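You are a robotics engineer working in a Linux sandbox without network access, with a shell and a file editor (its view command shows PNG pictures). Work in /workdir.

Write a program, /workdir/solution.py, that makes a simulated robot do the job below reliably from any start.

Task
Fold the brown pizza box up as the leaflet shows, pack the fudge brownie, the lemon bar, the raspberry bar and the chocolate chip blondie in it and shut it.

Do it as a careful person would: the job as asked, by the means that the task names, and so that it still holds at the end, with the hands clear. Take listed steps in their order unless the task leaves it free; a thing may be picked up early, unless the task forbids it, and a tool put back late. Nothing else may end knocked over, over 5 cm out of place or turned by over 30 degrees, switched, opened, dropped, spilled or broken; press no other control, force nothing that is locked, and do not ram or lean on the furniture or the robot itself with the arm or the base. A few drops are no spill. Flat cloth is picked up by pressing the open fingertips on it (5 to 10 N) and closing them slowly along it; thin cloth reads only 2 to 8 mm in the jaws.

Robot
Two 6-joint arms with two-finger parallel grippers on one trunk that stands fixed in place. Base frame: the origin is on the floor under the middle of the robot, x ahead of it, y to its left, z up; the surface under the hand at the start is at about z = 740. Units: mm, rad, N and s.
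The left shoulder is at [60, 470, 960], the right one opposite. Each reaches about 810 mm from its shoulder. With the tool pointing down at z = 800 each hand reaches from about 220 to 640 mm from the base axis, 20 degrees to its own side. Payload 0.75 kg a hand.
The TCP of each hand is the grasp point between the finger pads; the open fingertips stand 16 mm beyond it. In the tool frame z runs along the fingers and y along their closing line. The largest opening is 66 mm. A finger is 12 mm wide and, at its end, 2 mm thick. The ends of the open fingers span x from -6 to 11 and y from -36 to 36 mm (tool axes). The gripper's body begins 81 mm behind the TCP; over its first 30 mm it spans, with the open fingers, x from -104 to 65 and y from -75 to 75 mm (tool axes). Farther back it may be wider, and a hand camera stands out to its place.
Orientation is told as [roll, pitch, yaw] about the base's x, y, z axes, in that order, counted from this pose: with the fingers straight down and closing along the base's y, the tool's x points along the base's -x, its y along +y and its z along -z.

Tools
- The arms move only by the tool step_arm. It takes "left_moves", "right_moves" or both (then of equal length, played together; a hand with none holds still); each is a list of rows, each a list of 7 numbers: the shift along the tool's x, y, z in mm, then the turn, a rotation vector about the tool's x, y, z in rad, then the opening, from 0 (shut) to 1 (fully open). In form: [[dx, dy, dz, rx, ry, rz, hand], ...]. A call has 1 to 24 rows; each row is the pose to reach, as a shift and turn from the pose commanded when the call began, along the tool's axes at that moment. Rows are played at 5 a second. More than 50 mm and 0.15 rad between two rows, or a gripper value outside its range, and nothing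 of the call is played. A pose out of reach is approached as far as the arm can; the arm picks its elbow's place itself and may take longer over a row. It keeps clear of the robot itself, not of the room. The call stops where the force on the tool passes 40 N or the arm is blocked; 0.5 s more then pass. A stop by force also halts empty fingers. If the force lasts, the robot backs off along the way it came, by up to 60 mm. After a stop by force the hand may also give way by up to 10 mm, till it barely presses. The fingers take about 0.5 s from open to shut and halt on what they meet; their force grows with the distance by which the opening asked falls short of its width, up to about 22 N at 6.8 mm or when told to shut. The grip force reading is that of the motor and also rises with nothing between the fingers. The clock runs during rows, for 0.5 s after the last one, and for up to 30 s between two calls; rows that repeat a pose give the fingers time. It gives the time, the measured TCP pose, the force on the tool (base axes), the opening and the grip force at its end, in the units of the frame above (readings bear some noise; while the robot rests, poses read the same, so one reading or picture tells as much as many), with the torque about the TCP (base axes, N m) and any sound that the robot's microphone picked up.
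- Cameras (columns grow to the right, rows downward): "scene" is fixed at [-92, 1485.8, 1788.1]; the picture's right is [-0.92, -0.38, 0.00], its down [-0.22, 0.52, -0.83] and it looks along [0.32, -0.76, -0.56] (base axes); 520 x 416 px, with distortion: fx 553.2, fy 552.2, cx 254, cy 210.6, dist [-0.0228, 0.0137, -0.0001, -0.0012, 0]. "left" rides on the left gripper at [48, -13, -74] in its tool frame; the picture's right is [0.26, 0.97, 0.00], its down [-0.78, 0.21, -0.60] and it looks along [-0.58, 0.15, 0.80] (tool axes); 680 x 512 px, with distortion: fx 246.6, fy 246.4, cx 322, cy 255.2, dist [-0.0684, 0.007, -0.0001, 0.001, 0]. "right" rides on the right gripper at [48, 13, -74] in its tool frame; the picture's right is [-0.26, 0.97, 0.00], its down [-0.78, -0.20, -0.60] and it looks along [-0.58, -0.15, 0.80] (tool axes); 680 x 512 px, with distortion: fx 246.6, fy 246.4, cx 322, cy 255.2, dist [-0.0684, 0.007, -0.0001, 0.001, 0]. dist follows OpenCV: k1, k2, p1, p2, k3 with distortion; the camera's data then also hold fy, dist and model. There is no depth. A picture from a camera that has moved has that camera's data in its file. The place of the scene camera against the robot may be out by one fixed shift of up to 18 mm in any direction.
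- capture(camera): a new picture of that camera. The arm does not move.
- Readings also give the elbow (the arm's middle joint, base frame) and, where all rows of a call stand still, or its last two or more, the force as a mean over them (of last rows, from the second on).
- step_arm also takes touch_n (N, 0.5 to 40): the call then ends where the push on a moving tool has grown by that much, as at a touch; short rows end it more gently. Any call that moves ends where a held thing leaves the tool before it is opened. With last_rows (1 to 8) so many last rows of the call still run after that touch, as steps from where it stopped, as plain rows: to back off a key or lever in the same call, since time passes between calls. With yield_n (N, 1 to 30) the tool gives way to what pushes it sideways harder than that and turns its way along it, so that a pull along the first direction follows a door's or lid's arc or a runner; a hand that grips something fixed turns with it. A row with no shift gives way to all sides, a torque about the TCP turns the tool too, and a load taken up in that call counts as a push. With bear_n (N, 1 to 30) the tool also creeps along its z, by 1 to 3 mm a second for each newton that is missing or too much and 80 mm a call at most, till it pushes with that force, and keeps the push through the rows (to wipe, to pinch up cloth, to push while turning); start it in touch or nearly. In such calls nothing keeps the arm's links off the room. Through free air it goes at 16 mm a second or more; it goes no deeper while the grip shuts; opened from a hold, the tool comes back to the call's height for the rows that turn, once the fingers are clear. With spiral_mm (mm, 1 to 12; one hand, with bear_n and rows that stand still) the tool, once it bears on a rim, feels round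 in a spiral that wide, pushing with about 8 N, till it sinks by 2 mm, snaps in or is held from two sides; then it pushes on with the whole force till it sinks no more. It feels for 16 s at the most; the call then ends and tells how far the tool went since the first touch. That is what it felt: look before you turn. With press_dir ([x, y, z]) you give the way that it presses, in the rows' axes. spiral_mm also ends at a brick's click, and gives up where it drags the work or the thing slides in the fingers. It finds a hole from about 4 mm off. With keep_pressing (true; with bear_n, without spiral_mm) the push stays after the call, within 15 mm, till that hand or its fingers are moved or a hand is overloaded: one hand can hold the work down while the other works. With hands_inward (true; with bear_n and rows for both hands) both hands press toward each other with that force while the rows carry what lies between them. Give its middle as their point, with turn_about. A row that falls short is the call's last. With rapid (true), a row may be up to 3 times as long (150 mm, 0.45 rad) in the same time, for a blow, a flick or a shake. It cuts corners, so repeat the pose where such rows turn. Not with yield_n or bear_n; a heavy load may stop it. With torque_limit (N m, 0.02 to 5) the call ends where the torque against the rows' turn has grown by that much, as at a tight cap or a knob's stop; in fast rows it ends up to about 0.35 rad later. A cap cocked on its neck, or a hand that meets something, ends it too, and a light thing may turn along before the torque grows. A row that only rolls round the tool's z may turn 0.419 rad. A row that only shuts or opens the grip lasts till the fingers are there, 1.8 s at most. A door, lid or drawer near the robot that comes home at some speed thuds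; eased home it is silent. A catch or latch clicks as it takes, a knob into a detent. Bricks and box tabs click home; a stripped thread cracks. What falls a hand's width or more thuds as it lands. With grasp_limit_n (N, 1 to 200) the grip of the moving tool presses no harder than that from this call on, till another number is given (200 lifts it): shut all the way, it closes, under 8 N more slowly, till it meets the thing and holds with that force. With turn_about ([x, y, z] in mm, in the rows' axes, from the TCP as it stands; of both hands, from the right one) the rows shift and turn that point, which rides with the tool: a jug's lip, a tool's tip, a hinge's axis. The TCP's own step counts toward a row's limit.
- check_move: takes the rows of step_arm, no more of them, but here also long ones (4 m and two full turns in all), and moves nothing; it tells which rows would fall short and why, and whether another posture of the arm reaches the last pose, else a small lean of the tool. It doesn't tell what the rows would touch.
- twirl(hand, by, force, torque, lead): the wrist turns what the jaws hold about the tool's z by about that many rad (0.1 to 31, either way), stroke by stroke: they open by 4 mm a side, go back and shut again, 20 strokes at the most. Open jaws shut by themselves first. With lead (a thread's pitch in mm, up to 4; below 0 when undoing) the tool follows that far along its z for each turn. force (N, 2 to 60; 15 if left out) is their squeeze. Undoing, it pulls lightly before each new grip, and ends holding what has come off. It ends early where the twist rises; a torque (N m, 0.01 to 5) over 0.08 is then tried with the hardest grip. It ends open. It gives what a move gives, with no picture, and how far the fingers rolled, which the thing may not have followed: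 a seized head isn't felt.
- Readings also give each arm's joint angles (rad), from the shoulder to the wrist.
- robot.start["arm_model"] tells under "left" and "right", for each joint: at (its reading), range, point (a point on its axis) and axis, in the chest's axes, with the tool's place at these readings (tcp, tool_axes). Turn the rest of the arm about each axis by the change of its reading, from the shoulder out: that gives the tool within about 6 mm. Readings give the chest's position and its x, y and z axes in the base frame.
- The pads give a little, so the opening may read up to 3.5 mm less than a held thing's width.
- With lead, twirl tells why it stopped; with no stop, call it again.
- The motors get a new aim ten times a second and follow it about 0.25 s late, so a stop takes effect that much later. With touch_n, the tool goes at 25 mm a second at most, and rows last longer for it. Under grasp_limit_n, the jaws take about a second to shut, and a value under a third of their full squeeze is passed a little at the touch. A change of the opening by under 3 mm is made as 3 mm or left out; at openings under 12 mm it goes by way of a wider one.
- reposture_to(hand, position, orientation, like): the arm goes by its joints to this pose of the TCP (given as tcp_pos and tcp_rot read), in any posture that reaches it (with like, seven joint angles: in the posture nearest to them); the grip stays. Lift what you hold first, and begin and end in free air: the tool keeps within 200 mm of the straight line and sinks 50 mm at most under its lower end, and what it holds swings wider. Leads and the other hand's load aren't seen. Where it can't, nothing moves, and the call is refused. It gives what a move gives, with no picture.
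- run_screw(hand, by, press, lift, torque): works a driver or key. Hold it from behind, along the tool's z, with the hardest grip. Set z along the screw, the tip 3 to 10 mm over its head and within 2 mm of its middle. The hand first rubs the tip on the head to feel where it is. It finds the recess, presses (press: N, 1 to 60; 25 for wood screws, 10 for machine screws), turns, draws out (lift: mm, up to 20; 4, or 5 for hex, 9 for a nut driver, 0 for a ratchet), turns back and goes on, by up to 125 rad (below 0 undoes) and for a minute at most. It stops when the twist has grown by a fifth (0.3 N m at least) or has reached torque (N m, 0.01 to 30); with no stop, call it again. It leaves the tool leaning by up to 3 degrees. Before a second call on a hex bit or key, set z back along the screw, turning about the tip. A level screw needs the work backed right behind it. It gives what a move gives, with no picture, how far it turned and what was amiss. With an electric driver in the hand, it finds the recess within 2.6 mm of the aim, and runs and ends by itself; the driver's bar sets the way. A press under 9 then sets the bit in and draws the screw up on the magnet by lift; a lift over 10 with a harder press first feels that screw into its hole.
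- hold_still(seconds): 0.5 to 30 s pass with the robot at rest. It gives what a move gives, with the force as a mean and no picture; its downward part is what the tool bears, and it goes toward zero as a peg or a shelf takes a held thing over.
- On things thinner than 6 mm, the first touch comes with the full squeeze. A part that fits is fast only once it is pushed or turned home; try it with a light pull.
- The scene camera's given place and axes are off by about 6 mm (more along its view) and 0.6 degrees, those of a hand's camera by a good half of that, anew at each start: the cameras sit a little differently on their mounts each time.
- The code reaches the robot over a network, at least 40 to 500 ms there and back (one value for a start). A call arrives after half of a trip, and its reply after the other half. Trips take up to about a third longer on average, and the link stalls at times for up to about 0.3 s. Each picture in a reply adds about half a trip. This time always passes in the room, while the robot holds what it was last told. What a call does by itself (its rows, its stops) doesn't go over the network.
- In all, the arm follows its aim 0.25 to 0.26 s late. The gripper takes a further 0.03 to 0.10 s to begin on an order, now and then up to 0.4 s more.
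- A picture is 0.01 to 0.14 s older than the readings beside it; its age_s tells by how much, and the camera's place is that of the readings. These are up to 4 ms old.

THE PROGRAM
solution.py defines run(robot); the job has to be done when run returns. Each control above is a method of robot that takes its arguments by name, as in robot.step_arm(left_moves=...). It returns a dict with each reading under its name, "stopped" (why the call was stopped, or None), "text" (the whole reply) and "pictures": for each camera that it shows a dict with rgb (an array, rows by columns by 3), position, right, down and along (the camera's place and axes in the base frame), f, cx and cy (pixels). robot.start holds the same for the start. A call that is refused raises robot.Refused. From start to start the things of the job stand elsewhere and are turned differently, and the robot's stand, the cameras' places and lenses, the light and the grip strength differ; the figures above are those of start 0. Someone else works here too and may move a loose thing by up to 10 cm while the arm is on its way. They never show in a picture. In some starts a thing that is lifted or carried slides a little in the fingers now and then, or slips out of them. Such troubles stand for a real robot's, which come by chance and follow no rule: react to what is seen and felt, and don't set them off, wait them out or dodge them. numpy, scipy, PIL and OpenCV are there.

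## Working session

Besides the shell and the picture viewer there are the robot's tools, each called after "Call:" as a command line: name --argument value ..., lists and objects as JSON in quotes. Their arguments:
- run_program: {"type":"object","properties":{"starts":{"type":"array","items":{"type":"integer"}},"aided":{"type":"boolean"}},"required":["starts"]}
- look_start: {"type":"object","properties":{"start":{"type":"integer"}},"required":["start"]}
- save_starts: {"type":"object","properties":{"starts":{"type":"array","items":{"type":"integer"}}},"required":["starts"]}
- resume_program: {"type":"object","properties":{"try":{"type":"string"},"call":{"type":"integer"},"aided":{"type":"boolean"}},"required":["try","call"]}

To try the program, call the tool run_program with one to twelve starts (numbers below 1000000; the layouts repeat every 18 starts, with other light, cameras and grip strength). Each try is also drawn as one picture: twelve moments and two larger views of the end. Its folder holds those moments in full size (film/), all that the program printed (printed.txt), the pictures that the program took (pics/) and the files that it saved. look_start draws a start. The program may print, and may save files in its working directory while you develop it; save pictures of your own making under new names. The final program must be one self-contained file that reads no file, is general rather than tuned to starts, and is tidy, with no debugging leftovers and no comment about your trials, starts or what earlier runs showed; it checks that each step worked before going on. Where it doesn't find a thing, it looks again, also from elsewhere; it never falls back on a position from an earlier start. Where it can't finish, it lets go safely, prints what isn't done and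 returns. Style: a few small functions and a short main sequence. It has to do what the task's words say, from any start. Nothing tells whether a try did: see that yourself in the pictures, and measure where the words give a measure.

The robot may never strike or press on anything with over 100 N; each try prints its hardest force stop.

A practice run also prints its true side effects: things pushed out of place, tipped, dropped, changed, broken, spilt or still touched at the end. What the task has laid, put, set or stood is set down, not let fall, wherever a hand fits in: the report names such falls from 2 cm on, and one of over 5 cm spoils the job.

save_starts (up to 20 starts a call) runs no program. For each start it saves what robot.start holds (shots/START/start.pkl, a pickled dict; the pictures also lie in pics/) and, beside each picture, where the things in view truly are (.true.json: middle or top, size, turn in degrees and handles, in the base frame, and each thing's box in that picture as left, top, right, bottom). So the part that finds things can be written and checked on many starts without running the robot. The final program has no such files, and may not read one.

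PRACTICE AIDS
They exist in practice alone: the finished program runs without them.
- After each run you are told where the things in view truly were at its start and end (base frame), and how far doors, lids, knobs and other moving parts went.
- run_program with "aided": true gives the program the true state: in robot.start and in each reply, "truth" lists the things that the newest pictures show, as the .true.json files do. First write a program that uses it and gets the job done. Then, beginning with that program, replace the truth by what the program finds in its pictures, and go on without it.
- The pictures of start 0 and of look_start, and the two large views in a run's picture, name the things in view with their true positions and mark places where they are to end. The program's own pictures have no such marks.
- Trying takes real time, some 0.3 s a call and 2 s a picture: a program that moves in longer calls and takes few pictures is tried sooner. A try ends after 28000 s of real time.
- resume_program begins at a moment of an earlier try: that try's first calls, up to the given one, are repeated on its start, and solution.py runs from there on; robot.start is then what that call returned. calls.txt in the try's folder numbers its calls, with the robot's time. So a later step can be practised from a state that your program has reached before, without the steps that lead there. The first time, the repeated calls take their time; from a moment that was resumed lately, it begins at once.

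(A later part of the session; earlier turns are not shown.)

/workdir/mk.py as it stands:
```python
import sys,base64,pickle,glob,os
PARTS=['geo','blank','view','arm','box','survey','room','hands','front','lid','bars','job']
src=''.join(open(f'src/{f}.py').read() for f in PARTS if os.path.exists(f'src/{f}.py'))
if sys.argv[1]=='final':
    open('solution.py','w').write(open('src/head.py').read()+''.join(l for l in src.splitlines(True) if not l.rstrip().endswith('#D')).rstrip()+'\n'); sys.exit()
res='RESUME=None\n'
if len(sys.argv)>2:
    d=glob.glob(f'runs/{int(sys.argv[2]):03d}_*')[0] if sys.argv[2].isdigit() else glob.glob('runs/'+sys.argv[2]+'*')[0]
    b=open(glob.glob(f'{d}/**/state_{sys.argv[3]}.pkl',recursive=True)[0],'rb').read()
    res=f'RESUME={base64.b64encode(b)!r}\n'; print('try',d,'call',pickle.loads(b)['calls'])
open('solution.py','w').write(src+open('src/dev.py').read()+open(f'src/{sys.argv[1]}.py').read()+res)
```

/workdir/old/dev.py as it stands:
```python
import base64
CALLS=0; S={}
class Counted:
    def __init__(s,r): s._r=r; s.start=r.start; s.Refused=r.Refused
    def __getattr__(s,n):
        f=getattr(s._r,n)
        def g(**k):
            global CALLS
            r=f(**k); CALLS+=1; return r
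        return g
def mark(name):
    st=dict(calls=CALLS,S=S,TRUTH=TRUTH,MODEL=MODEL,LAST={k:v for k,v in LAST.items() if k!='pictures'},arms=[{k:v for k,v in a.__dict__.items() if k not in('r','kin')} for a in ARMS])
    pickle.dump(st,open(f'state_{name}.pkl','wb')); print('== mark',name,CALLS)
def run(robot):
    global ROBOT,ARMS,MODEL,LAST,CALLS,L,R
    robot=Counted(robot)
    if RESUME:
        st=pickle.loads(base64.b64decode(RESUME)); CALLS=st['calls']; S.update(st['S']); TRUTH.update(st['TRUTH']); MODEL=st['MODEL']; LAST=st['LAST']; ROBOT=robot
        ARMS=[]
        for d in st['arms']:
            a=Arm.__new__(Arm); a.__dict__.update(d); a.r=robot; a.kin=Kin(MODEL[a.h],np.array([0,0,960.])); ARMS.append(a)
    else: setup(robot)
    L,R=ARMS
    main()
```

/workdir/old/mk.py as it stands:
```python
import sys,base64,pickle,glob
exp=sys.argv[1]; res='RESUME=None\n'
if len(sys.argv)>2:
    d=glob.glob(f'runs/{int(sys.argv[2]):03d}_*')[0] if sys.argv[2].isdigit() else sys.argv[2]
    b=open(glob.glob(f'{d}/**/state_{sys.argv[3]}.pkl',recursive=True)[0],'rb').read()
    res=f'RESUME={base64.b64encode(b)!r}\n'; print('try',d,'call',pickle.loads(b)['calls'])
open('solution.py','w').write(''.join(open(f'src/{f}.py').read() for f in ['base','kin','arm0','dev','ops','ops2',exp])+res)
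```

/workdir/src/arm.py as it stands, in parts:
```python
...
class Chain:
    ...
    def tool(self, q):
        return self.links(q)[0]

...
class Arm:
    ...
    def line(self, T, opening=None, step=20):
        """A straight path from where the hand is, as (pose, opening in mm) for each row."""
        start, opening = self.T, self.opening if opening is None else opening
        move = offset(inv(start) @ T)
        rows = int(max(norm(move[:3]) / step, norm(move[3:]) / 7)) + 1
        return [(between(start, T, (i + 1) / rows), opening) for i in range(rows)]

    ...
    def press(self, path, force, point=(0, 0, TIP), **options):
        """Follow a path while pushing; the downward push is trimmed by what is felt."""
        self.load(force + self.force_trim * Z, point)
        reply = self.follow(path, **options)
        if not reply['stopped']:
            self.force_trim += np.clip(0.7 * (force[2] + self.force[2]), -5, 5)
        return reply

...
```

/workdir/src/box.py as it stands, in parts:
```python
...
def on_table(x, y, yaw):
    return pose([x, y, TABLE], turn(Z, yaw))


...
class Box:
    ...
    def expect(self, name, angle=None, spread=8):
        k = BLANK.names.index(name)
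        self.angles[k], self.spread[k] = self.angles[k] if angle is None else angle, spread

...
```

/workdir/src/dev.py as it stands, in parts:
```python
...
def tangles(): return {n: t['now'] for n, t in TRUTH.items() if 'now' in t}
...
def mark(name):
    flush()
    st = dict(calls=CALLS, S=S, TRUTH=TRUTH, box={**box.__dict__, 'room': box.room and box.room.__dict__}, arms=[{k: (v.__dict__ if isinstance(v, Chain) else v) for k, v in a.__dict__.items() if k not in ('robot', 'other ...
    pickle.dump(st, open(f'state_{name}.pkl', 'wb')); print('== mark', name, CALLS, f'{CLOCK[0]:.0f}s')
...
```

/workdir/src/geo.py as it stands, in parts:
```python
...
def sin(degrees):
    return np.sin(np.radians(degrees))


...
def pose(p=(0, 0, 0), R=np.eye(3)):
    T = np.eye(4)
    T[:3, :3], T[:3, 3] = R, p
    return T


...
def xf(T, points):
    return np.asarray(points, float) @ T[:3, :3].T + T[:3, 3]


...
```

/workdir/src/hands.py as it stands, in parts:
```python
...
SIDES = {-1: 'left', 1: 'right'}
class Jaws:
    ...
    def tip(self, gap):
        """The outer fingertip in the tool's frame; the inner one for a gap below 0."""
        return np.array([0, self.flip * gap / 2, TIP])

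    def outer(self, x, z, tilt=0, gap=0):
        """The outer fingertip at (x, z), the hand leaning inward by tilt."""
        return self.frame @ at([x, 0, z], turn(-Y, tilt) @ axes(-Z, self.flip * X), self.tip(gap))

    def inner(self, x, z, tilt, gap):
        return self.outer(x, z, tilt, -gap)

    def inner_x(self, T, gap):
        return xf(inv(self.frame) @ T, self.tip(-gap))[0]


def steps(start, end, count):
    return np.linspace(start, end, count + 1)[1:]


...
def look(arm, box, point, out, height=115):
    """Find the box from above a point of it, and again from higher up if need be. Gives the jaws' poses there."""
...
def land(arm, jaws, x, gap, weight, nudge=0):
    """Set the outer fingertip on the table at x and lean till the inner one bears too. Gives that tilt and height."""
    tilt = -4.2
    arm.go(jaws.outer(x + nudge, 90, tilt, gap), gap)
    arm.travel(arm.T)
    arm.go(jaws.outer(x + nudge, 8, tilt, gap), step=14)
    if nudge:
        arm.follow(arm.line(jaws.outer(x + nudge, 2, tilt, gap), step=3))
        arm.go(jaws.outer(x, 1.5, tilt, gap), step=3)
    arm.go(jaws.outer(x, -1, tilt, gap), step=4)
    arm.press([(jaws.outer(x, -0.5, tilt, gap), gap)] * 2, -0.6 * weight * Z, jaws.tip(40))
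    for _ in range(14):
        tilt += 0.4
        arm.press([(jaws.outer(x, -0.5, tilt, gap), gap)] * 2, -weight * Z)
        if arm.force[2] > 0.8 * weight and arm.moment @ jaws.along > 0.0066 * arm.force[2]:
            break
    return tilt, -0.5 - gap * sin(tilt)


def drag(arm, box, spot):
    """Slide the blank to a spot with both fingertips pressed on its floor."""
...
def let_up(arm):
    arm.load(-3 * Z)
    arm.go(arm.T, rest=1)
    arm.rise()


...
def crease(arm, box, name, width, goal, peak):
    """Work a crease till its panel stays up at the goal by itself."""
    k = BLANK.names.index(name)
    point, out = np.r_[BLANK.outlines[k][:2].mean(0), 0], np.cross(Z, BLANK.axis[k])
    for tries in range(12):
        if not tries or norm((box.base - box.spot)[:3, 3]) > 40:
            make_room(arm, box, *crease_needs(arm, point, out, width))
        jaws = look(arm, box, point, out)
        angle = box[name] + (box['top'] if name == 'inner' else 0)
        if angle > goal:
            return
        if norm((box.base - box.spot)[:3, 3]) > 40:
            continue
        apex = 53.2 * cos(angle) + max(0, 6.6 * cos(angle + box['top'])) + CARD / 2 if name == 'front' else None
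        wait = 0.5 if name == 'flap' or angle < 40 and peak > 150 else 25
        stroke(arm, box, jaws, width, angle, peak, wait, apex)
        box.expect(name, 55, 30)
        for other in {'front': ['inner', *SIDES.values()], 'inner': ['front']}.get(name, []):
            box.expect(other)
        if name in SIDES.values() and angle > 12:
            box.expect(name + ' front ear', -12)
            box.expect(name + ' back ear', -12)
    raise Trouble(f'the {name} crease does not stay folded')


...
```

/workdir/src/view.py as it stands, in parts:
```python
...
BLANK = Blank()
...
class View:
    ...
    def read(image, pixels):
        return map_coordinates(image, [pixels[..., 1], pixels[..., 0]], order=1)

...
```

```bash
cd /workdir && python - <<'E'
s=open('src/hands.py').read()
s=s.replace("""        for other in {'front': ['inner', *SIDES.values()], 'inner': ['front']}.get(name, []):
            box.expect(other)
""","""        if name == 'inner':
            box.expect('top', 5, 1)
        for other in ['inner', *SIDES.values()] if name == 'front' else []:
            box.expect(other)
""").replace("""        if name in SIDES.values() and angle > 12:
            box.expect(name + ' front ear', -12)
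            box.expect(name + ' back ear', -12)
""","""        for ear in (' front ear', ' back ear') if name in SIDES.values() and angle > 40 else ():
            box.expect(name + ear, -12, 15)
""")
open('src/hands.py','w').write(s)
E
cat > src/e2.py <<'E'
def trial(sx,tag,seat=0,G=6,N=26,pre=6,ff=7.8,fixed=None,rate=0.64):
    arm=L; jaws=look(arm,box,[sx*91.4,0,0],sx*X); name=SIDES[sx]; out=[]
    def true_tip(g):
        T=inv(jaws.frame)@arm.true.tool(arm.q_read); return xf(T,jaws.tip(g)),xf(T,jaws.tip(-g))
    def note():
        o,i=true_tip(arm.gap); th=tangles()[name]
        out.append(f'[{th:.1f} d{53*sin(th)+1.35-(o[2]-i[2]+2.7):.1f} g{arm.gap:.1f} F{arm.force[2]:.0f}/{arm.force@jaws.out:.0f} m{arm.moment@jaws.along/arm.force[2]*1000:.0f}]')
    tilt,z=land(arm,jaws,54,66,N); t0=tilt; note()
    arm.press([(arm.T,48)]*7,-N*Z,grasp_limit_n=G); x=jaws.inner_x(arm.T,arm.gap)
    for to,push,n in ((tilt-seat,pre,3),(4,(4-tilt)*rate,4),(9.5,5.5*rate,3)):
        keys=steps((x,tilt),(x-push,to),n)
        arm.press([(jaws.inner(u,z,a,arm.gap),arm.gap-14) for u,a in keys],-N*Z-ff*jaws.out,jaws.tip(-60)); x,tilt=keys[-1]; note()
    arm.force_trim=0; arm.press([(jaws.inner(x,z,a,g),g) for a,g in steps((tilt,arm.gap),(3,66),3)],-10*Z,jaws.tip(-60))
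    arm.press(arm.line(pose(18*jaws.out)@arm.T,step=7),-14*Z+5*jaws.out,jaws.tip(-60)); let_up(arm)
    print(name[0],tag,f't{t0:.1f}',*out)
def main():
    global compare
    compare=lambda *a:None
    box.room=box.room or None
    drag(L,box,on_table(462,298,0)); mark('d')
    for sx in (-1,1):
        trial(sx,'base')
        trial(sx,'seat1.2',seat=1.2)
        trial(sx,'seat2.5',seat=2.5)
        trial(sx,'ff12',ff=12)
        trial(sx,'ff12s1.2',ff=12,seat=1.2)
        trial(sx,'G4s1.2',G=4,seat=1.2)
        trial(sx,'G8s1.2',G=8,seat=1.2)
        trial(sx,'N20s1.2',N=20,ff=6,seat=1.2)
E
python mk.py e2 084_start3 s
```

```text
try runs/084_start3 call 43
```

Call:
resume_program --try "runs/084_start3" --call 43 --aided true

```text
start 3: the program ran to its end; ended at 564 s after 359 calls; force stops 5, the hardest at 52 N; side effects: none; picture: runs/085_start3/film.png
truly, at the start (base frame, mm): brown pizza box middle [510.0, 313.0, 741.0], turned -3.0 degrees; fudge brownie middle [438.0, -100.0, 754.0], turned -56.0 degrees; brown pizza box inside top [510.0, 314.0, 743.0], turned -3.0 degrees; lemon bar middle [477.0, -164.0, 754.0], turned -58.0 degrees; raspberry bar middle [532.0, -43.0, 754.0], turned -60.0 degrees; chocolate chip blondie middle [571.0, -107.0, 754.0], turned -62.0 degrees; brown pizza box left front ear middle [385.0, 197.0, 741.0], turned to -0.0 degrees (shut 90.0, open 0.0); brown pizza box left side middle [392.0, 320.0, 741.0], turned to 0.0 degrees (shut 90.0, open 0.0); brown pizza box front wall middle [503.0, 190.0, 741.0], turned to -0.0 degrees (shut 90.0, open 0.0); brown pizza box wall top middle [501.0, 160.0, 741.0], turned to -0.0 degrees (shut 90.0, open 0.0); brown pizza box inner wall middle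 [499.0, 130.0, 741.0], turned to -0.0 degrees (shut 90.0, open 0.0); small baking sheet middle [505.0, -103.0, 746.0], turned -59.0 degrees; air vent middle [460.0, -295.0, 751.0], turned -90.0 degrees; handle ring middle [375.0, -350.0, 757.0], turned -90.0 degrees; brown pizza box left back ear middle [400.0, 442.0, 741.0], turned to 0.0 degrees (shut 90.0, open 0.0); bottle nipple middle [450.0, -380.0, 758.0], turned -90.0 degrees
truly, at the end (base frame, mm): brown pizza box middle [486.0, 287.0, 742.0], turned -2.0 degrees; fudge brownie middle [438.0, -100.0, 754.0], turned -56.0 degrees; brown pizza box inside top [486.0, 288.0, 743.0], turned -2.0 degrees; lemon bar middle [477.0, -164.0, 754.0], turned -58.0 degrees; raspberry bar middle [532.0, -43.0, 754.0], turned -60.0 degrees; chocolate chip blondie middle [571.0, -107.0, 754.0], turned -62.0 degrees; brown pizza box right side middle [604.0, 284.0, 742.0], turned to 0.1 degrees (shut 90.0, open 0.0); brown pizza box right back ear middle [607.0, 406.0, 742.0], turned to 0.6 degrees (shut 90.0, open 0.0); brown pizza box right front ear middle [601.0, 161.0, 742.0], turned to 0.3 degrees (shut 90.0, open 0.0); brown pizza box back wall middle [490.0, 410.0, 741.0], turned to -0.0 degrees (shut 90.0, open 0.0); brown pizza box front wall middle [483.0, 164.0, 742.0], turned to 0.0 degrees (shut 90.0, open 0.0); brown pizza box wall top middle [482.0, 134.0, 742.0], turned to -0.0 degrees (shut 90.0, open 0.0); box leaflet middle [831.0, 246.0, 873.0], turned -109.0 degrees; brown pizza box inner wall middle [481.0, 104.0, 742.0], turned to 0.0 degrees (shut 90.0, open 0.0); brown pizza box left side middle [368.0, 290.0, 742.0], turned to 0.1 degrees (shut 90.0, open 0.0); brown pizza box right lid wing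 middle [601.0, 528.0, 742.0], turned to 0.0 degrees (shut 90.0, open 0.0)
truly, parts that move: brown pizza box left front ear turns from 90 (shut) to 0 (open) degrees: -0 at the start, -0 to 0.1 on the way, 0 at the end; brown pizza box left side turns from 90 (shut) to 0 (open) degrees: 0 at the start, 0 to 13.4 on the way, 0.1 at the end; brown pizza box front wall turns from 90 (shut) to 0 (open) degrees: -0 at the start, -0 to 0.1 on the way, 0 at the end; brown pizza box wall top turns from 90 (shut) to 0 (open) degrees: -0 at the start, -0 to -0 on the way, -0 at the end; brown pizza box inner wall turns from 90 (shut) to 0 (open) degrees: -0 at the start, -0 to -0 on the way, 0 at the end; brown pizza box left back ear turns from 90 (shut) to 0 (open) degrees: 0 at the start, 0 to 0.1 on the way, 0.1 at the end; brown pizza box left lid wing turns from 90 (shut) to 0 (open) degrees: 0 at the start, 0 to 0 on the way, 0 at the end; brown pizza box lid turns from 90 (shut) to 0 (open) degrees: 0 at the start, 0 to 0 on the way, 0 at the end
 d0.4 g55.0 F21/11 m32]
   ! 121 ['stopped in row 3 (left hand): the force on the tool passed its limit at 52 N (the readings are from after the stop); the commanded pose is now the measured one']
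l seat2.5 t-2.2 [0.0 d1.4 g65.1 F26/6 m33] [-0.0 d1.8 g62.1 F0/3 m11] [6.5 d1.3 g55.0 F12/7 m30] [0.0 d-7.7 g41.6 F13/0 m19]
l ff12 t-2.2 [0.1 d1.5 g66.0 F24/7 m24] [-0.0 d1.4 g61.4 F24/11 m2] [6.5 d1.3 g60.3 F22/9 m31] [12.4 d1.2 g59.8 F24/12 m33]
   ! 163 ['stopped in row 3 (left hand): the force on the tool passed its limit at 42 N (the readings are from after the stop); the commanded pose is now the measured one']
l ff12s1.2 t-2.2 [0.0 d1.4 g63.7 F23/4 m28] [0.1 d1.3 g62.1 F4/0 m12] [5.0 d0.4 g54.7 F8/4 m28] [0.6 d-6.7 g40.7 F15/5 m25]
l G4s1.2 t-2.2 [0.6 d1.7 g65.1 F26/6 m34] [0.2 d1.7 g63.7 F32/16 m-39] [7.2 d1.4 g60.7 F18/9 m35] [13.4 d1.3 g60.5 F23/12 m35]
   ! 206 ['stopped in row 2 (left hand): the force on the tool passed its limit at 40 N (the readings are from after the stop); the commanded pose is now the measured one']
l G8s1.2 t-2.2 [0.1 d1.3 g65.3 F25/7 m34] [-0.0 d1.3 g62.1 F34/18 m-14] [0.0 d1.4 g59.8 F5/-3 m-38] [0.0 d-8.4 g46.7 F6/5 m29]
   ! 226 ['stopped in row 1 (left hand): the force on the tool passed its limit at 42 N (the readings are from after the stop); the commanded pose is now the measured one']
l N20s1.2 t-2.6 [0.0 d1.5 g66.0 F20/8 m9] [-0.0 d1.6 g63.7 F33/19 m-46] [-0.0 d1.9 g66.0 F8/-1 m-43] [-0.0 d-9.2 g54.3 F1/3 m102]
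r base t-0.6 [-0.0 d-0.7 g65.1 F27/3 m11] [0.1 d-1.1 g64.6 F25/15 m33] [0.9 d-3.8 g51.1 F34/5 m31] [0.9 d-6.3 g36.1 F22/9 m17]
r seat1.2 t-2.6 [0.9 d2.6 g65.3 F25/6 m23] [0.8 d2.5 g62.8 F22/17 m-17] [9.0 d2.4 g62.1 F29/15 m36] [15.0 d2.1 g61.6 F26/16 m37]
r seat2.5 t-3.0 [0.1 d1.8 g65.5 F24/5 m17] [0.1 d3.1 g63.0 F20/7 m-51] [8.7 d1.8 g62.3 F30/17 m33] [14.9 d1.8 g61.9 F28/16 m34]
r ff12 t-2.6 [0.2 d1.9 g64.9 F28/4 m23] [0.2 d1.8 g63.2 F26/16 m34] [7.8 d1.8 g63.0 F28/16 m34] [14.2 d1.6 g61.9 F27/14 m31]
r ff12s1.2 t-2.6 [0.0 d1.6 g65.5 F25/9 m37] [-0.0 d1.8 g64.9 F22/17 m-53] [8.0 d1.9 g63.7 F31/18 m35] [14.4 d1.7 g63.0 F28/15 m36]
r G4s1.2 t-2.6 [0.1 d1.8 g65.5 F26/4 m36] [0.0 d1.8 g63.9 F22/15 m-17] [8.5 d1.8 g62.8 F28/16 m32] [14.3 d1.4 g62.6 F27/14 m35]
r G8s1.2 t-0.2 [0.0 d-1.2 g65.8 F26/7 m37] [-0.1 d-1.0 g56.4 F21/11 m-39] [0.0 d-4.7 g41.9 F29/16 m20] [0.0 d-6.0 g26.7 F27/14 m9]
r N20s1.2 t-2.2 [0.2 d1.9 g64.9 F21/2 m23] [0.1 d1.8 g63.7 F16/12 m-14] [8.8 d1.9 g62.8 F22/9 m27] [15.0 d1.6 g62.3 F21/13 m35]
```

```bash
cd /workdir && grep -v '^ *!' runs/085_start3/printed.txt | head -4; python - <<'E'
s=open('/workdir/src/hands.py').read()
s=s.replace("""    arm.press([(jaws.outer(x, -0.5, tilt, gap), gap)] * 2, -0.6 * weight * Z, jaws.tip(40))
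    for _ in range(14):
        tilt += 0.4
        arm.press([(jaws.outer(x, -0.5, tilt, gap), gap)] * 2, -weight * Z)
        if arm.force[2] > 0.8 * weight and arm.moment @ jaws.along > 0.0066 * arm.force[2]:
            break
""","""    for share in (0.6, 1, 1):
        arm.press([(jaws.outer(x, -0.5, tilt, gap), gap)] * 2, -share * weight * Z, jaws.tip(20))
    while tilt < -1.5 and arm.moment @ jaws.along < 0.004 * arm.force[2]:
        tilt += 0.3
        arm.press([(jaws.outer(x, -0.5, tilt, gap), gap)] * 2, -weight * Z)
""").replace("    tilt = -4.2\n","    tilt = -4.\n")
open('/workdir/src/hands.py','w').write(s)
E
cat > src/e2.py <<'E'
def trial(name,W,tag,plan,G=6,N=26,ff=7.8):
    k=BLANK.names.index(name); point,o=np.r_[BLANK.outlines[k][:2].mean(0),0],np.cross(Z,BLANK.axis[k])
    arm=L; jaws=look(arm,box,point,o); out=[]; th=tangles()[name]
    if th>10: return
    tilt,z=land(arm,jaws,W+3,W+15 if W<50 else 66,N); t0=tilt
    arm.press([(arm.T,arm.gap-18)]*7,-N*Z,grasp_limit_n=G); x=jaws.inner_x(arm.T,arm.gap); g0=arm.gap
    for to,push,n,wait in [(tilt,6,3,0)]+plan:
        keys=steps((x,tilt),(x-push,to),n)
        arm.press([(jaws.inner(u,z,a,arm.gap),arm.gap-14) for u,a in keys],-N*Z-ff*jaws.out,jaws.tip(-60)); x,tilt=keys[-1]
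        out.append(f'a{tilt:.0f}:{tangles()[name]:.0f},F{arm.force[2]:.0f}')
        if arm.gap<g0-9: break
        if wait: arm.robot.hold_still(seconds=wait)
    arm.force_trim=0; arm.press([(jaws.inner(x,z,a,g),g) for a,g in steps((tilt,arm.gap),(tilt,66),4)],-10*Z,jaws.tip(-60))
    arm.press(arm.line(pose(24*jaws.out)@arm.T,step=7),-14*Z+5*jaws.out,jaws.tip(-60)); let_up(arm)
    box.expect(name,10,15)
    print(name,tag,f'{th:.1f} t{t0:.1f}',*out,'rest',tangles()[name])
FAST=[(30,20,8,0)]
SLOW=[(9,7,5,0),(12,2,3,12),(15,2,3,12),(18,2,3,8),(24,4,5,0),(30,4,5,0)]
BASE=[(12,9,7,0),(24,8,7,0),(30,4,4,0)]
def main():
    global compare
    compare=lambda *a:None
    for name,W in (('left',53),('left wing',45),('right',53),('right wing',45),('inner',52)):
        for i in range(2): trial(name,W,'',SLOW)
E
python mk.py e2 085 d
```

```text
== mark d 66 89s
l base t-2.6 [0.0 d1.3 g65.8 F26/5 m12] [0.0 d1.4 g60.7 F23/11 m24] [7.3 d1.3 g60.3 F24/13 m33] [13.0 d0.9 g59.6 F22/12 m35]
l seat1.2 t-2.6 [0.1 d1.6 g65.3 F24/8 m36] [0.0 d1.5 g63.9 F12/2 m-35] [6.5 d1.1 g55.9 F16/8 m32] [11.5 d0.4 g55.0 F21/11 m32]
l seat2.5 t-2.2 [0.0 d1.4 g65.1 F26/6 m33] [-0.0 d1.8 g62.1 F0/3 m11] [6.5 d1.3 g55.0 F12/7 m30] [0.0 d-7.7 g41.6 F13/0 m19]
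try runs/085_start3 call 66
```

```bash
cd /workdir && ls src && wc -l src/*.py && cat src/e2.py && cat src/hands.py
```

```text
arm.py
blank.py
box.py
dev.py
e1.py
e2.py
front.py
geo.py
hands.py
room.py
survey.py
view.py
  211 src/arm.py
   91 src/blank.py
  112 src/box.py
   56 src/dev.py
   10 src/e1.py
   24 src/e2.py
   88 src/front.py
   88 src/geo.py
  266 src/hands.py
   66 src/room.py
   61 src/survey.py
   97 src/view.py
 1170 total
def trial(name,W,tag,plan,G=6,N=26,ff=7.8):
    k=BLANK.names.index(name); point,o=np.r_[BLANK.outlines[k][:2].mean(0),0],np.cross(Z,BLANK.axis[k])
    arm=L; jaws=look(arm,box,point,o); out=[]; th=tangles()[name]
    if th>10: return
    tilt,z=land(arm,jaws,W+3,W+15 if W<50 else 66,N); t0=tilt
    arm.press([(arm.T,arm.gap-18)]*7,-N*Z,grasp_limit_n=G); x=jaws.inner_x(arm.T,arm.gap); g0=arm.gap
    for to,push,n,wait in [(tilt,6,3,0)]+plan:
        keys=steps((x,tilt),(x-push,to),n)
        arm.press([(jaws.inner(u,z,a,arm.gap),arm.gap-14) for u,a in keys],-N*Z-ff*jaws.out,jaws.tip(-60)); x,tilt=keys[-1]
        out.append(f'a{tilt:.0f}:{tangles()[name]:.0f},F{arm.force[2]:.0f}')
        if arm.gap<g0-9: break
        if wait: arm.robot.hold_still(seconds=wait)
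    arm.force_trim=0; arm.press([(jaws.inner(x,z,a,g),g) for a,g in steps((tilt,arm.gap),(tilt,66),4)],-10*Z,jaws.tip(-60))
    arm.press(arm.line(pose(24*jaws.out)@arm.T,step=7),-14*Z+5*jaws.out,jaws.tip(-60)); let_up(arm)
    box.expect(name,10,15)
    print(name,tag,f'{th:.1f} t{t0:.1f}',*out,'rest',tangles()[name])
FAST=[(30,20,8,0)]
SLOW=[(9,7,5,0),(12,2,3,12),(15,2,3,12),(18,2,3,8),(24,4,5,0),(30,4,5,0)]
BASE=[(12,9,7,0),(24,8,7,0),(30,4,4,0)]
def main():
    global compare
    compare=lambda *a:None
    for name,W in (('left',53),('left wing',45),('right',53),('right wing',45),('inner',52)):
        for i in range(2): trial(name,W,'',SLOW)
# ---------------------------------------------------------------- what the hands do to card
SIDES = {-1: 'left', 1: 'right'}


class Jaws:
    """Poses for jaws that close across a line on the box: x outward from the line, z up from the table."""

    def __init__(self, arm, box, point, out):
        self.frame = box.base @ pose(point, np.c_[out, np.cross(Z, out), Z])
        self.out, self.along = self.frame[:3, 0], self.frame[:3, 1]
        self.flip = -1 if cos(heading(self.along) - arm.away(self.frame[:3, 3])) > 0 else 1

    def tip(self, gap):
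        """The outer fingertip in the tool's frame; the inner one for a gap below 0."""
        return np.array([0, self.flip * gap / 2, TIP])

    def outer(self, x, z, tilt=0, gap=0):
        """The outer fingertip at (x, z), the hand leaning inward by tilt."""
        return self.frame @ at([x, 0, z], turn(-Y, tilt) @ axes(-Z, self.flip * X), self.tip(gap))

    def inner(self, x, z, tilt, gap):
        return self.outer(x, z, tilt, -gap)

    def inner_x(self, T, gap):
        return xf(inv(self.frame) @ T, self.tip(-gap))[0]


def steps(start, end, count):
    return np.linspace(start, end, count + 1)[1:]


def watch(right, box):
    """Put the right hand where it sees the box from the front, out of the left hand's way."""
    middle = np.r_[np.clip(box.base[:2, 3], (380, 130), (460, 280)), TABLE]
    right.travel(at(middle + (-60, -340, 230), leaning(42, 80, 15)))
    right.go(right.T, 66, grasp_limit_n=200)


def look(arm, box, point, out, height=115):
    """Find the box from above a point of it, and again from higher up if need be. Gives the jaws' poses there."""
    for lift in (0, 90, 170):
        arm.go(Jaws(arm, box, point, out).outer(10, height + lift), 66, step=40, grasp_limit_n=200)
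        views = [a.view() for a in (arm, arm.other) if a.gap > 60]
        before = box.base[:3, 3]
        if box.locate(views, 24, 8) or box.locate(views, 130, 40):
            compare(box, views)  #D
            if norm(box.base[:3, 3] - before) < 50:
                return Jaws(arm, box, point, out)
        else: compare(box, views, 'LOST')  #D
    raise Trouble('the box is not where it can be seen')


def land(arm, jaws, x, gap, weight, nudge=0):
    """Set the outer fingertip on the table at x and lean till the inner one bears too. Gives that tilt and height."""
    tilt = -4.
    arm.go(jaws.outer(x + nudge, 90, tilt, gap), gap)
    arm.travel(arm.T)
    arm.go(jaws.outer(x + nudge, 8, tilt, gap), step=14)
    if nudge:
        arm.follow(arm.line(jaws.outer(x + nudge, 2, tilt, gap), step=3))
        arm.go(jaws.outer(x, 1.5, tilt, gap), step=3)
    arm.go(jaws.outer(x, -1, tilt, gap), step=4)
    for share in (0.6, 1, 1):
        arm.press([(jaws.outer(x, -0.5, tilt, gap), gap)] * 2, -share * weight * Z, jaws.tip(20))
    while tilt < -1.5 and arm.moment @ jaws.along < 0.004 * arm.force[2]:
        tilt += 0.3
        arm.press([(jaws.outer(x, -0.5, tilt, gap), gap)] * 2, -weight * Z)
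    return tilt, -0.5 - gap * sin(tilt)


def drag(arm, box, spot):
    """Slide the blank to a spot with both fingertips pressed on its floor."""
    jaws = look(arm, box, [0, 35, CARD], -Y)
    land(arm, jaws, 33, 66, 14)
    way = np.r_[(spot - box.base)[:2, 3], 0]
    path = arm.line(pose(way + 6 * unit(way)) @ arm.T, step=8)
    for first in range(0, len(path), 6):
        arm.press(path[first:first + 6], -14 * Z + 5.6 * unit(way))
    box.base = pose(way) @ box.base
    let_up(arm)


def let_up(arm):
    arm.load(-3 * Z)
    arm.go(arm.T, rest=1)
    arm.rise()


def take_wall(arm, box, sx, spot=None):
    """Grip a side wall, which sets it upright, and slide the box by it to a spot."""
    jaws = look(arm, box, [sx * 91.4, 35, 0], sx * X)
    arm.go(jaws.outer(4, 75), 50)
    arm.travel(arm.T)
    arm.go(jaws.outer(4, 24), step=12)
    arm.go(jaws.outer(-2, 24, 5), 0, rest=6, grasp_limit_n=8)
    if spot is not None:
        arm.go(arm.T, rest=2, grasp_limit_n=16)
        goal = spot @ inv(box.base) @ arm.T
        arm.follow([(between(arm.T, goal, t), 0) for t in steps(0, 1, 2 * len(arm.line(goal)))])
        box.base = spot
    trace(arm, 'wall')  #D
    arm.go(arm.T, 30, rest=1)
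    arm.rise(70)
    box.expect(SIDES[sx], 88, 5)


def plan_move(arm, box, touches, shove):
    """Where to slide the box for these touches: (bother left, bother saved, spot, wall to take it by or 0)."""
    plans = []
    for sx in [sx for sx, side in SIDES.items() if box[side] > 65] or [0]:
        grip = (arm, (sx * 91.4, 35, 24), -Z)
        spot, left, saved = box.room.best_spot(box, touches + [grip], shove, sx != 0)
        plans.append((left + arm.strain(box.point(*grip[1])[None], -Z[None])[0], saved, spot, sx))
    return min(plans, key=lambda plan: plan[0])


def make_room(arm, box, touches, shove=0 * X):
    """Slide the box to where these touches are in easy reach and nothing is in the way."""
    for _ in range(4):
        left, saved, spot, sx = plan_move(arm, box, touches, shove)
        print(f'   plan {left:.1f} {saved:.1f}', spot[:2, 3], round(heading(spot[:3, 0])), sx)  #D
        if saved < 1.5:
            break
        take_wall(arm, box, sx, spot) if sx else drag(arm, box, spot)
        look(arm, box, [sx * 91.4, 35, 0], sx * X if sx else -Y)
    box.spot = box.base


def pry(arm, jaws, tilt, z, end, least):
    """Pinch a flat panel between its edge and the pinned inner fingertip and tip it up.

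    The blank is pushed along as the hand leans, which keeps the edge on the outer finger.
    Gives the inner fingertip's place, the tilt, and whether the panel has folded between the jaws.
    """
    arm.press([(arm.T, max(least, arm.gap - 18))] * 7, -26 * Z, grasp_limit_n=6)
    x, width = jaws.inner_x(arm.T, arm.gap), arm.gap
    for to, push in ((tilt, 6), (12, 9), (24, 8), (36, 3), (end, 2)):
        keys = steps((x, tilt), (x - push, to), 3 if to == tilt else 7)
        path = [(jaws.inner(u, z, a, arm.gap), max(least, arm.gap - 14)) for u, a in keys]
        arm.press(path, -26 * Z - 7.8 * jaws.out, jaws.tip(-60))
        x, tilt = keys[-1]
        trace(arm, f'a{tilt:.0f}')  #D
        if arm.gap < width - 11:
            return x, tilt, True
    return x, tilt, False


def stroke(arm, box, jaws, width, angle, peak, wait, apex=None):
    """Bend a panel once toward `peak` degrees, the inner fingertip pinning the card inside its crease."""
    reach = apex or width * cos(angle) + CARD / 2 * sin(angle)
    pin = min(63 - reach, 8 if apex else width - 3 if angle > 12 else 12)
    gap, rest = min(66, reach + pin + 4), 180 - peak
    end = 35 if pin > 45 else 40 if pin > 30 else 38 if apex and angle > 15 else 46
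    if peak > 90 + end:
        least = (pin * sin(rest) + CARD / 2 * (1 - cos(rest))) / sin(end + rest)
    else:
        least = (pin - width * cos(rest)) * cos(end) + width * sin(rest) * sin(end) + 1
    tilt, z = land(arm, jaws, reach - 4 if apex else gap - pin, gap, 26 if angle < 40 else 18, 12 if apex else 0)
    x = first = jaws.inner_x(arm.T, gap)
    folded = angle > 40
    if not folded:
        x, tilt, folded = pry(arm, jaws, tilt, z, end, least)

    def lean(to, count, weight, **options):
        path = [(jaws.inner(x, z, a, g), g) for a, g in steps((tilt, arm.gap), to, count)]
        arm.press(path, -weight * Z, jaws.tip(-60), **options)
        trace(arm, f'f{to[0]:.0f}')  #D
        return to[0]

    if folded:
        half = max(tilt, 0.8 * end), 0.75 * arm.gap + 0.25 * least
        for key in (half, *steps(half, (end, least), 2)):
            tilt = lean(key, 6, 20, grasp_limit_n=14)
        arm.robot.hold_still(seconds=wait)
    arm.force_trim = 0
    lean((25 if folded else 36, 66), 9 if folded else 3, 10)
    slid = min(x - first + gap - reach - pin, 0) * jaws.out
    back = np.r_[(box.spot - box.base)[:2, 3], 0] - slid
    back *= min(1, 50 / norm(back))
    if norm(back) > 8:
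        arm.press(arm.line(pose(back) @ arm.T, step=7), -12 * Z + 5 * unit(back), jaws.tip(-60))
        slid = slid + back
    box.base = pose(slid) @ box.base
    if apex and angle > 15:
        arm.load(-3 * Z)
        arm.go(arm.T, rest=1)
        arm.load()
        arm.go(arm.T @ pose(-100 * Z), step=10)
    else:
        let_up(arm)


def crease_needs(arm, point, out, width):
    """The touches of a stroke, and how it shoves the box along."""
    return [(arm, point + (width + 4) * out, -Z), (arm, point - 20 * out + CARD * Z, sin(46) * out - cos(46) * Z)], -28 * out


def crease(arm, box, name, width, goal, peak):
    """Work a crease till its panel stays up at the goal by itself."""
    k = BLANK.names.index(name)
    point, out = np.r_[BLANK.outlines[k][:2].mean(0), 0], np.cross(Z, BLANK.axis[k])
    for tries in range(12):
        if not tries or norm((box.base - box.spot)[:3, 3]) > 40:
            make_room(arm, box, *crease_needs(arm, point, out, width))
        jaws = look(arm, box, point, out)
        angle = box[name] + (box['top'] if name == 'inner' else 0)
        if angle > goal:
            return
        if norm((box.base - box.spot)[:3, 3]) > 40:
            continue
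        apex = 53.2 * cos(angle) + max(0, 6.6 * cos(angle + box['top'])) + CARD / 2 if name == 'front' else None
        wait = 0.5 if name == 'flap' or angle < 40 and peak > 150 else 25
        stroke(arm, box, jaws, width, angle, peak, wait, apex)
        box.expect(name, 55, 30)
        if name == 'inner':
            box.expect('top', 5, 1)
        for other in ['inner', *SIDES.values()] if name == 'front' else []:
            box.expect(other)
        for ear in (' front ear', ' back ear') if name in SIDES.values() and angle > 40 else ():
            box.expect(name + ear, -12, 15)
    raise Trouble(f'the {name} crease does not stay folded')


def fold_sides(arm, box):
    """Fold up both side walls, first the one that is easier to get at."""
    def bother(sx):
        return plan_move(arm, box, *crease_needs(arm, sx * 91.4 * X, sx * X, 53))[0]

    for sx in sorted(SIDES, key=bother):
        crease(arm, box, SIDES[sx], 53, 84, 162)


def fold_ear(arm, box, sx, sy):
    """Pin the floor with one fingertip in a corner and sweep the ear round with the other."""
    name = SIDES[sx] + (' front ear' if sy < 0 else ' back ear')
    for _ in range(4):
        make_room(arm, box, [(arm, (sx * 76, sy * 62, CARD), -Z), (arm, (sx * 110, sy * 120, CARD), -Z)])
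        look(arm, box, [sx * 60, sy * 80, 0], sy * Y, 130)
        if box[name] > 62:
            return
        pin = np.array([sx * 76.4, sy * 62.3, CARD])
        flip = Jaws(arm, box, pin, sy * Y).flip

        def held(swing, gap, z=-0.5):
            out = np.array([-sx * cos(swing), -sy * sin(swing), 0])
            return box.base @ at(pin + z * Z, turn(np.cross(out, Z), 5) @ axes(-Z, flip * out), (0, -flip * gap / 2, TIP))

        def sweep(keys):
            for start, end in zip(keys, keys[1:]):
                arm.press([(held(*key), key[1]) for key in steps(start, end, 5)], -13 * Z, (0, -20 * flip, TIP))

        arm.travel(held(-132, 66, 90))
        arm.go(held(-132, 66, 8), step=14)
        arm.go(held(-132, 66, -1), step=4)
        for _ in range(2):
            arm.press([(held(-132, 66), 66)] * 2, -13 * Z, (0, -20 * flip, TIP))
        sweep([(-132, 66), (-110, 60), (-85, 45), (-65, 28), (-48, 14), (-43, 4)])
        trace(arm, 'in')  #D
        arm.robot.hold_still(seconds=30)
        sweep([(-43, arm.gap + 3), (-60, 26), (-85, 46), (-120, 60)])
        arm.rise(80)
        box.expect(name, 60, 30)
        box.expect(name.split()[0], 76)
    raise Trouble(f'the {name} does not stay folded')
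```

Call:
resume_program --try "runs/085_start3" --call 66 --aided true

```text
start 3: the program ran to its end; ended at 438 s after 147 calls; force stops 0; side effects: none; picture: runs/086_start3/film.png
truly, at the start (base frame, mm): brown pizza box middle [510.0, 313.0, 741.0], turned -3.0 degrees; fudge brownie middle [438.0, -100.0, 754.0], turned -56.0 degrees; brown pizza box inside top [510.0, 314.0, 743.0], turned -3.0 degrees; lemon bar middle [477.0, -164.0, 754.0], turned -58.0 degrees; raspberry bar middle [532.0, -43.0, 754.0], turned -60.0 degrees; chocolate chip blondie middle [571.0, -107.0, 754.0], turned -62.0 degrees; brown pizza box left front ear middle [385.0, 197.0, 741.0], turned to -0.0 degrees (shut 90.0, open 0.0); brown pizza box left side middle [392.0, 320.0, 741.0], turned to 0.0 degrees (shut 90.0, open 0.0); brown pizza box front wall middle [503.0, 190.0, 741.0], turned to -0.0 degrees (shut 90.0, open 0.0); brown pizza box wall top middle [501.0, 160.0, 741.0], turned to -0.0 degrees (shut 90.0, open 0.0); brown pizza box inner wall middle [499.0, 130.0, 741.0], turned to -0.0 degrees (shut 90.0, open 0.0); small baking sheet middle [505.0, -103.0, 746.0], turned -59.0 degrees; air vent middle [460.0, -295.0, 751.0], turned -90.0 degrees; handle ring middle [375.0, -350.0, 757.0], turned -90.0 degrees; brown pizza box left back ear middle [400.0, 442.0, 741.0], turned to 0.0 degrees (shut 90.0, open 0.0); bottle nipple middle [450.0, -380.0, 758.0], turned -90.0 degrees
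truly, at the end (base frame, mm): brown pizza box middle [488.0, 291.0, 742.0], turned -4.0 degrees; fudge brownie middle [438.0, -100.0, 754.0], turned -56.0 degrees; brown pizza box inside top [488.0, 293.0, 743.0], turned -4.0 degrees; lemon bar middle [477.0, -164.0, 754.0], turned -58.0 degrees; raspberry bar middle [532.0, -43.0, 754.0], turned -60.0 degrees; chocolate chip blondie middle [571.0, -107.0, 754.0], turned -62.0 degrees; brown pizza box right side middle [606.0, 284.0, 747.0], turned to 12.6 degrees (shut 90.0, open 0.0); brown pizza box right back ear middle [613.0, 406.0, 747.0], turned to 0.0 degrees (shut 90.0, open 0.0); brown pizza box right front ear middle [598.0, 162.0, 747.0], turned to 0.0 degrees (shut 90.0, open 0.0); brown pizza box back wall middle [496.0, 414.0, 741.0], turned to -0.0 degrees (shut 90.0, open 0.0); brown pizza box front wall middle [481.0, 168.0, 742.0], turned to 0.0 degrees (shut 90.0, open 0.0); brown pizza box wall top middle [479.0, 138.0, 742.0], turned to -0.0 degrees (shut 90.0, open 0.0); brown pizza box inner wall middle [477.0, 109.0, 742.0], turned to -0.0 degrees (shut 90.0, open 0.0); box leaflet middle [831.0, 246.0, 873.0], turned -109.0 degrees; brown pizza box left side middle [372.0, 299.0, 750.0], turned to 18.8 degrees (shut 90.0, open 0.0); small baking sheet middle [505.0, -103.0, 746.0], turned -59.0 degrees
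truly, parts that move: brown pizza box left front ear turns from 90 (shut) to 0 (open) degrees: -0 at the start, -0 to -0 on the way, -0 at the end; brown pizza box left side turns from 90 (shut) to 0 (open) degrees: 0 at the start, 0 to 43.9 on the way, 18.8 at the end; brown pizza box front wall turns from 90 (shut) to 0 (open) degrees: -0 at the start, -0 to 0.1 on the way, 0 at the end; brown pizza box wall top turns from 90 (shut) to 0 (open) degrees: -0 at the start, -0 to -0 on the way, -0 at the end; brown pizza box inner wall turns from 90 (shut) to 0 (open) degrees: -0 at the start, -0 to -0 on the way, -0 at the end; brown pizza box left back ear turns from 90 (shut) to 0 (open) degrees: 0 at the start, 0 to 0 on the way, 0 at the end; brown pizza box left lid wing turns from 90 (shut) to 0 (open) degrees: 0 at the start, 0 to 40.2 on the way, 15.1 at the end; brown pizza box lid turns from 90 (shut) to 0 (open) degrees: 0 at the start, 0 to 0.1 on the way, 0 at the end
left  0.0 t-2.5 a-3:0,F24 a9:13,F24 a12:16,F26 a15:19,F26 a18:22,F26 a24:8,F19 rest 7.9
left  7.9 t-2.5 a-3:8,F25 a9:21,F22 a12:24,F25 a15:28,F28 a18:32,F26 a24:38,F25 a30:44,F25 rest 18.9
left wing  0.0 t-2.8 a-3:0,F28 a9:14,F26 a12:18,F26 a15:22,F26 a18:26,F28 a24:33,F26 a30:40,F27 rest 15.1
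right  0.0 t-2.2 a-2:0,F24 a9:14,F26 a12:0,F32 rest 0.4
right  0.4 t-2.5 a-3:1,F23 a9:15,F26 a12:18,F26 a15:22,F28 a18:25,F25 a24:31,F24 a30:13,F30 rest 12.6
TROUBLE the left hand cannot reach [595. 386. 857.]
```

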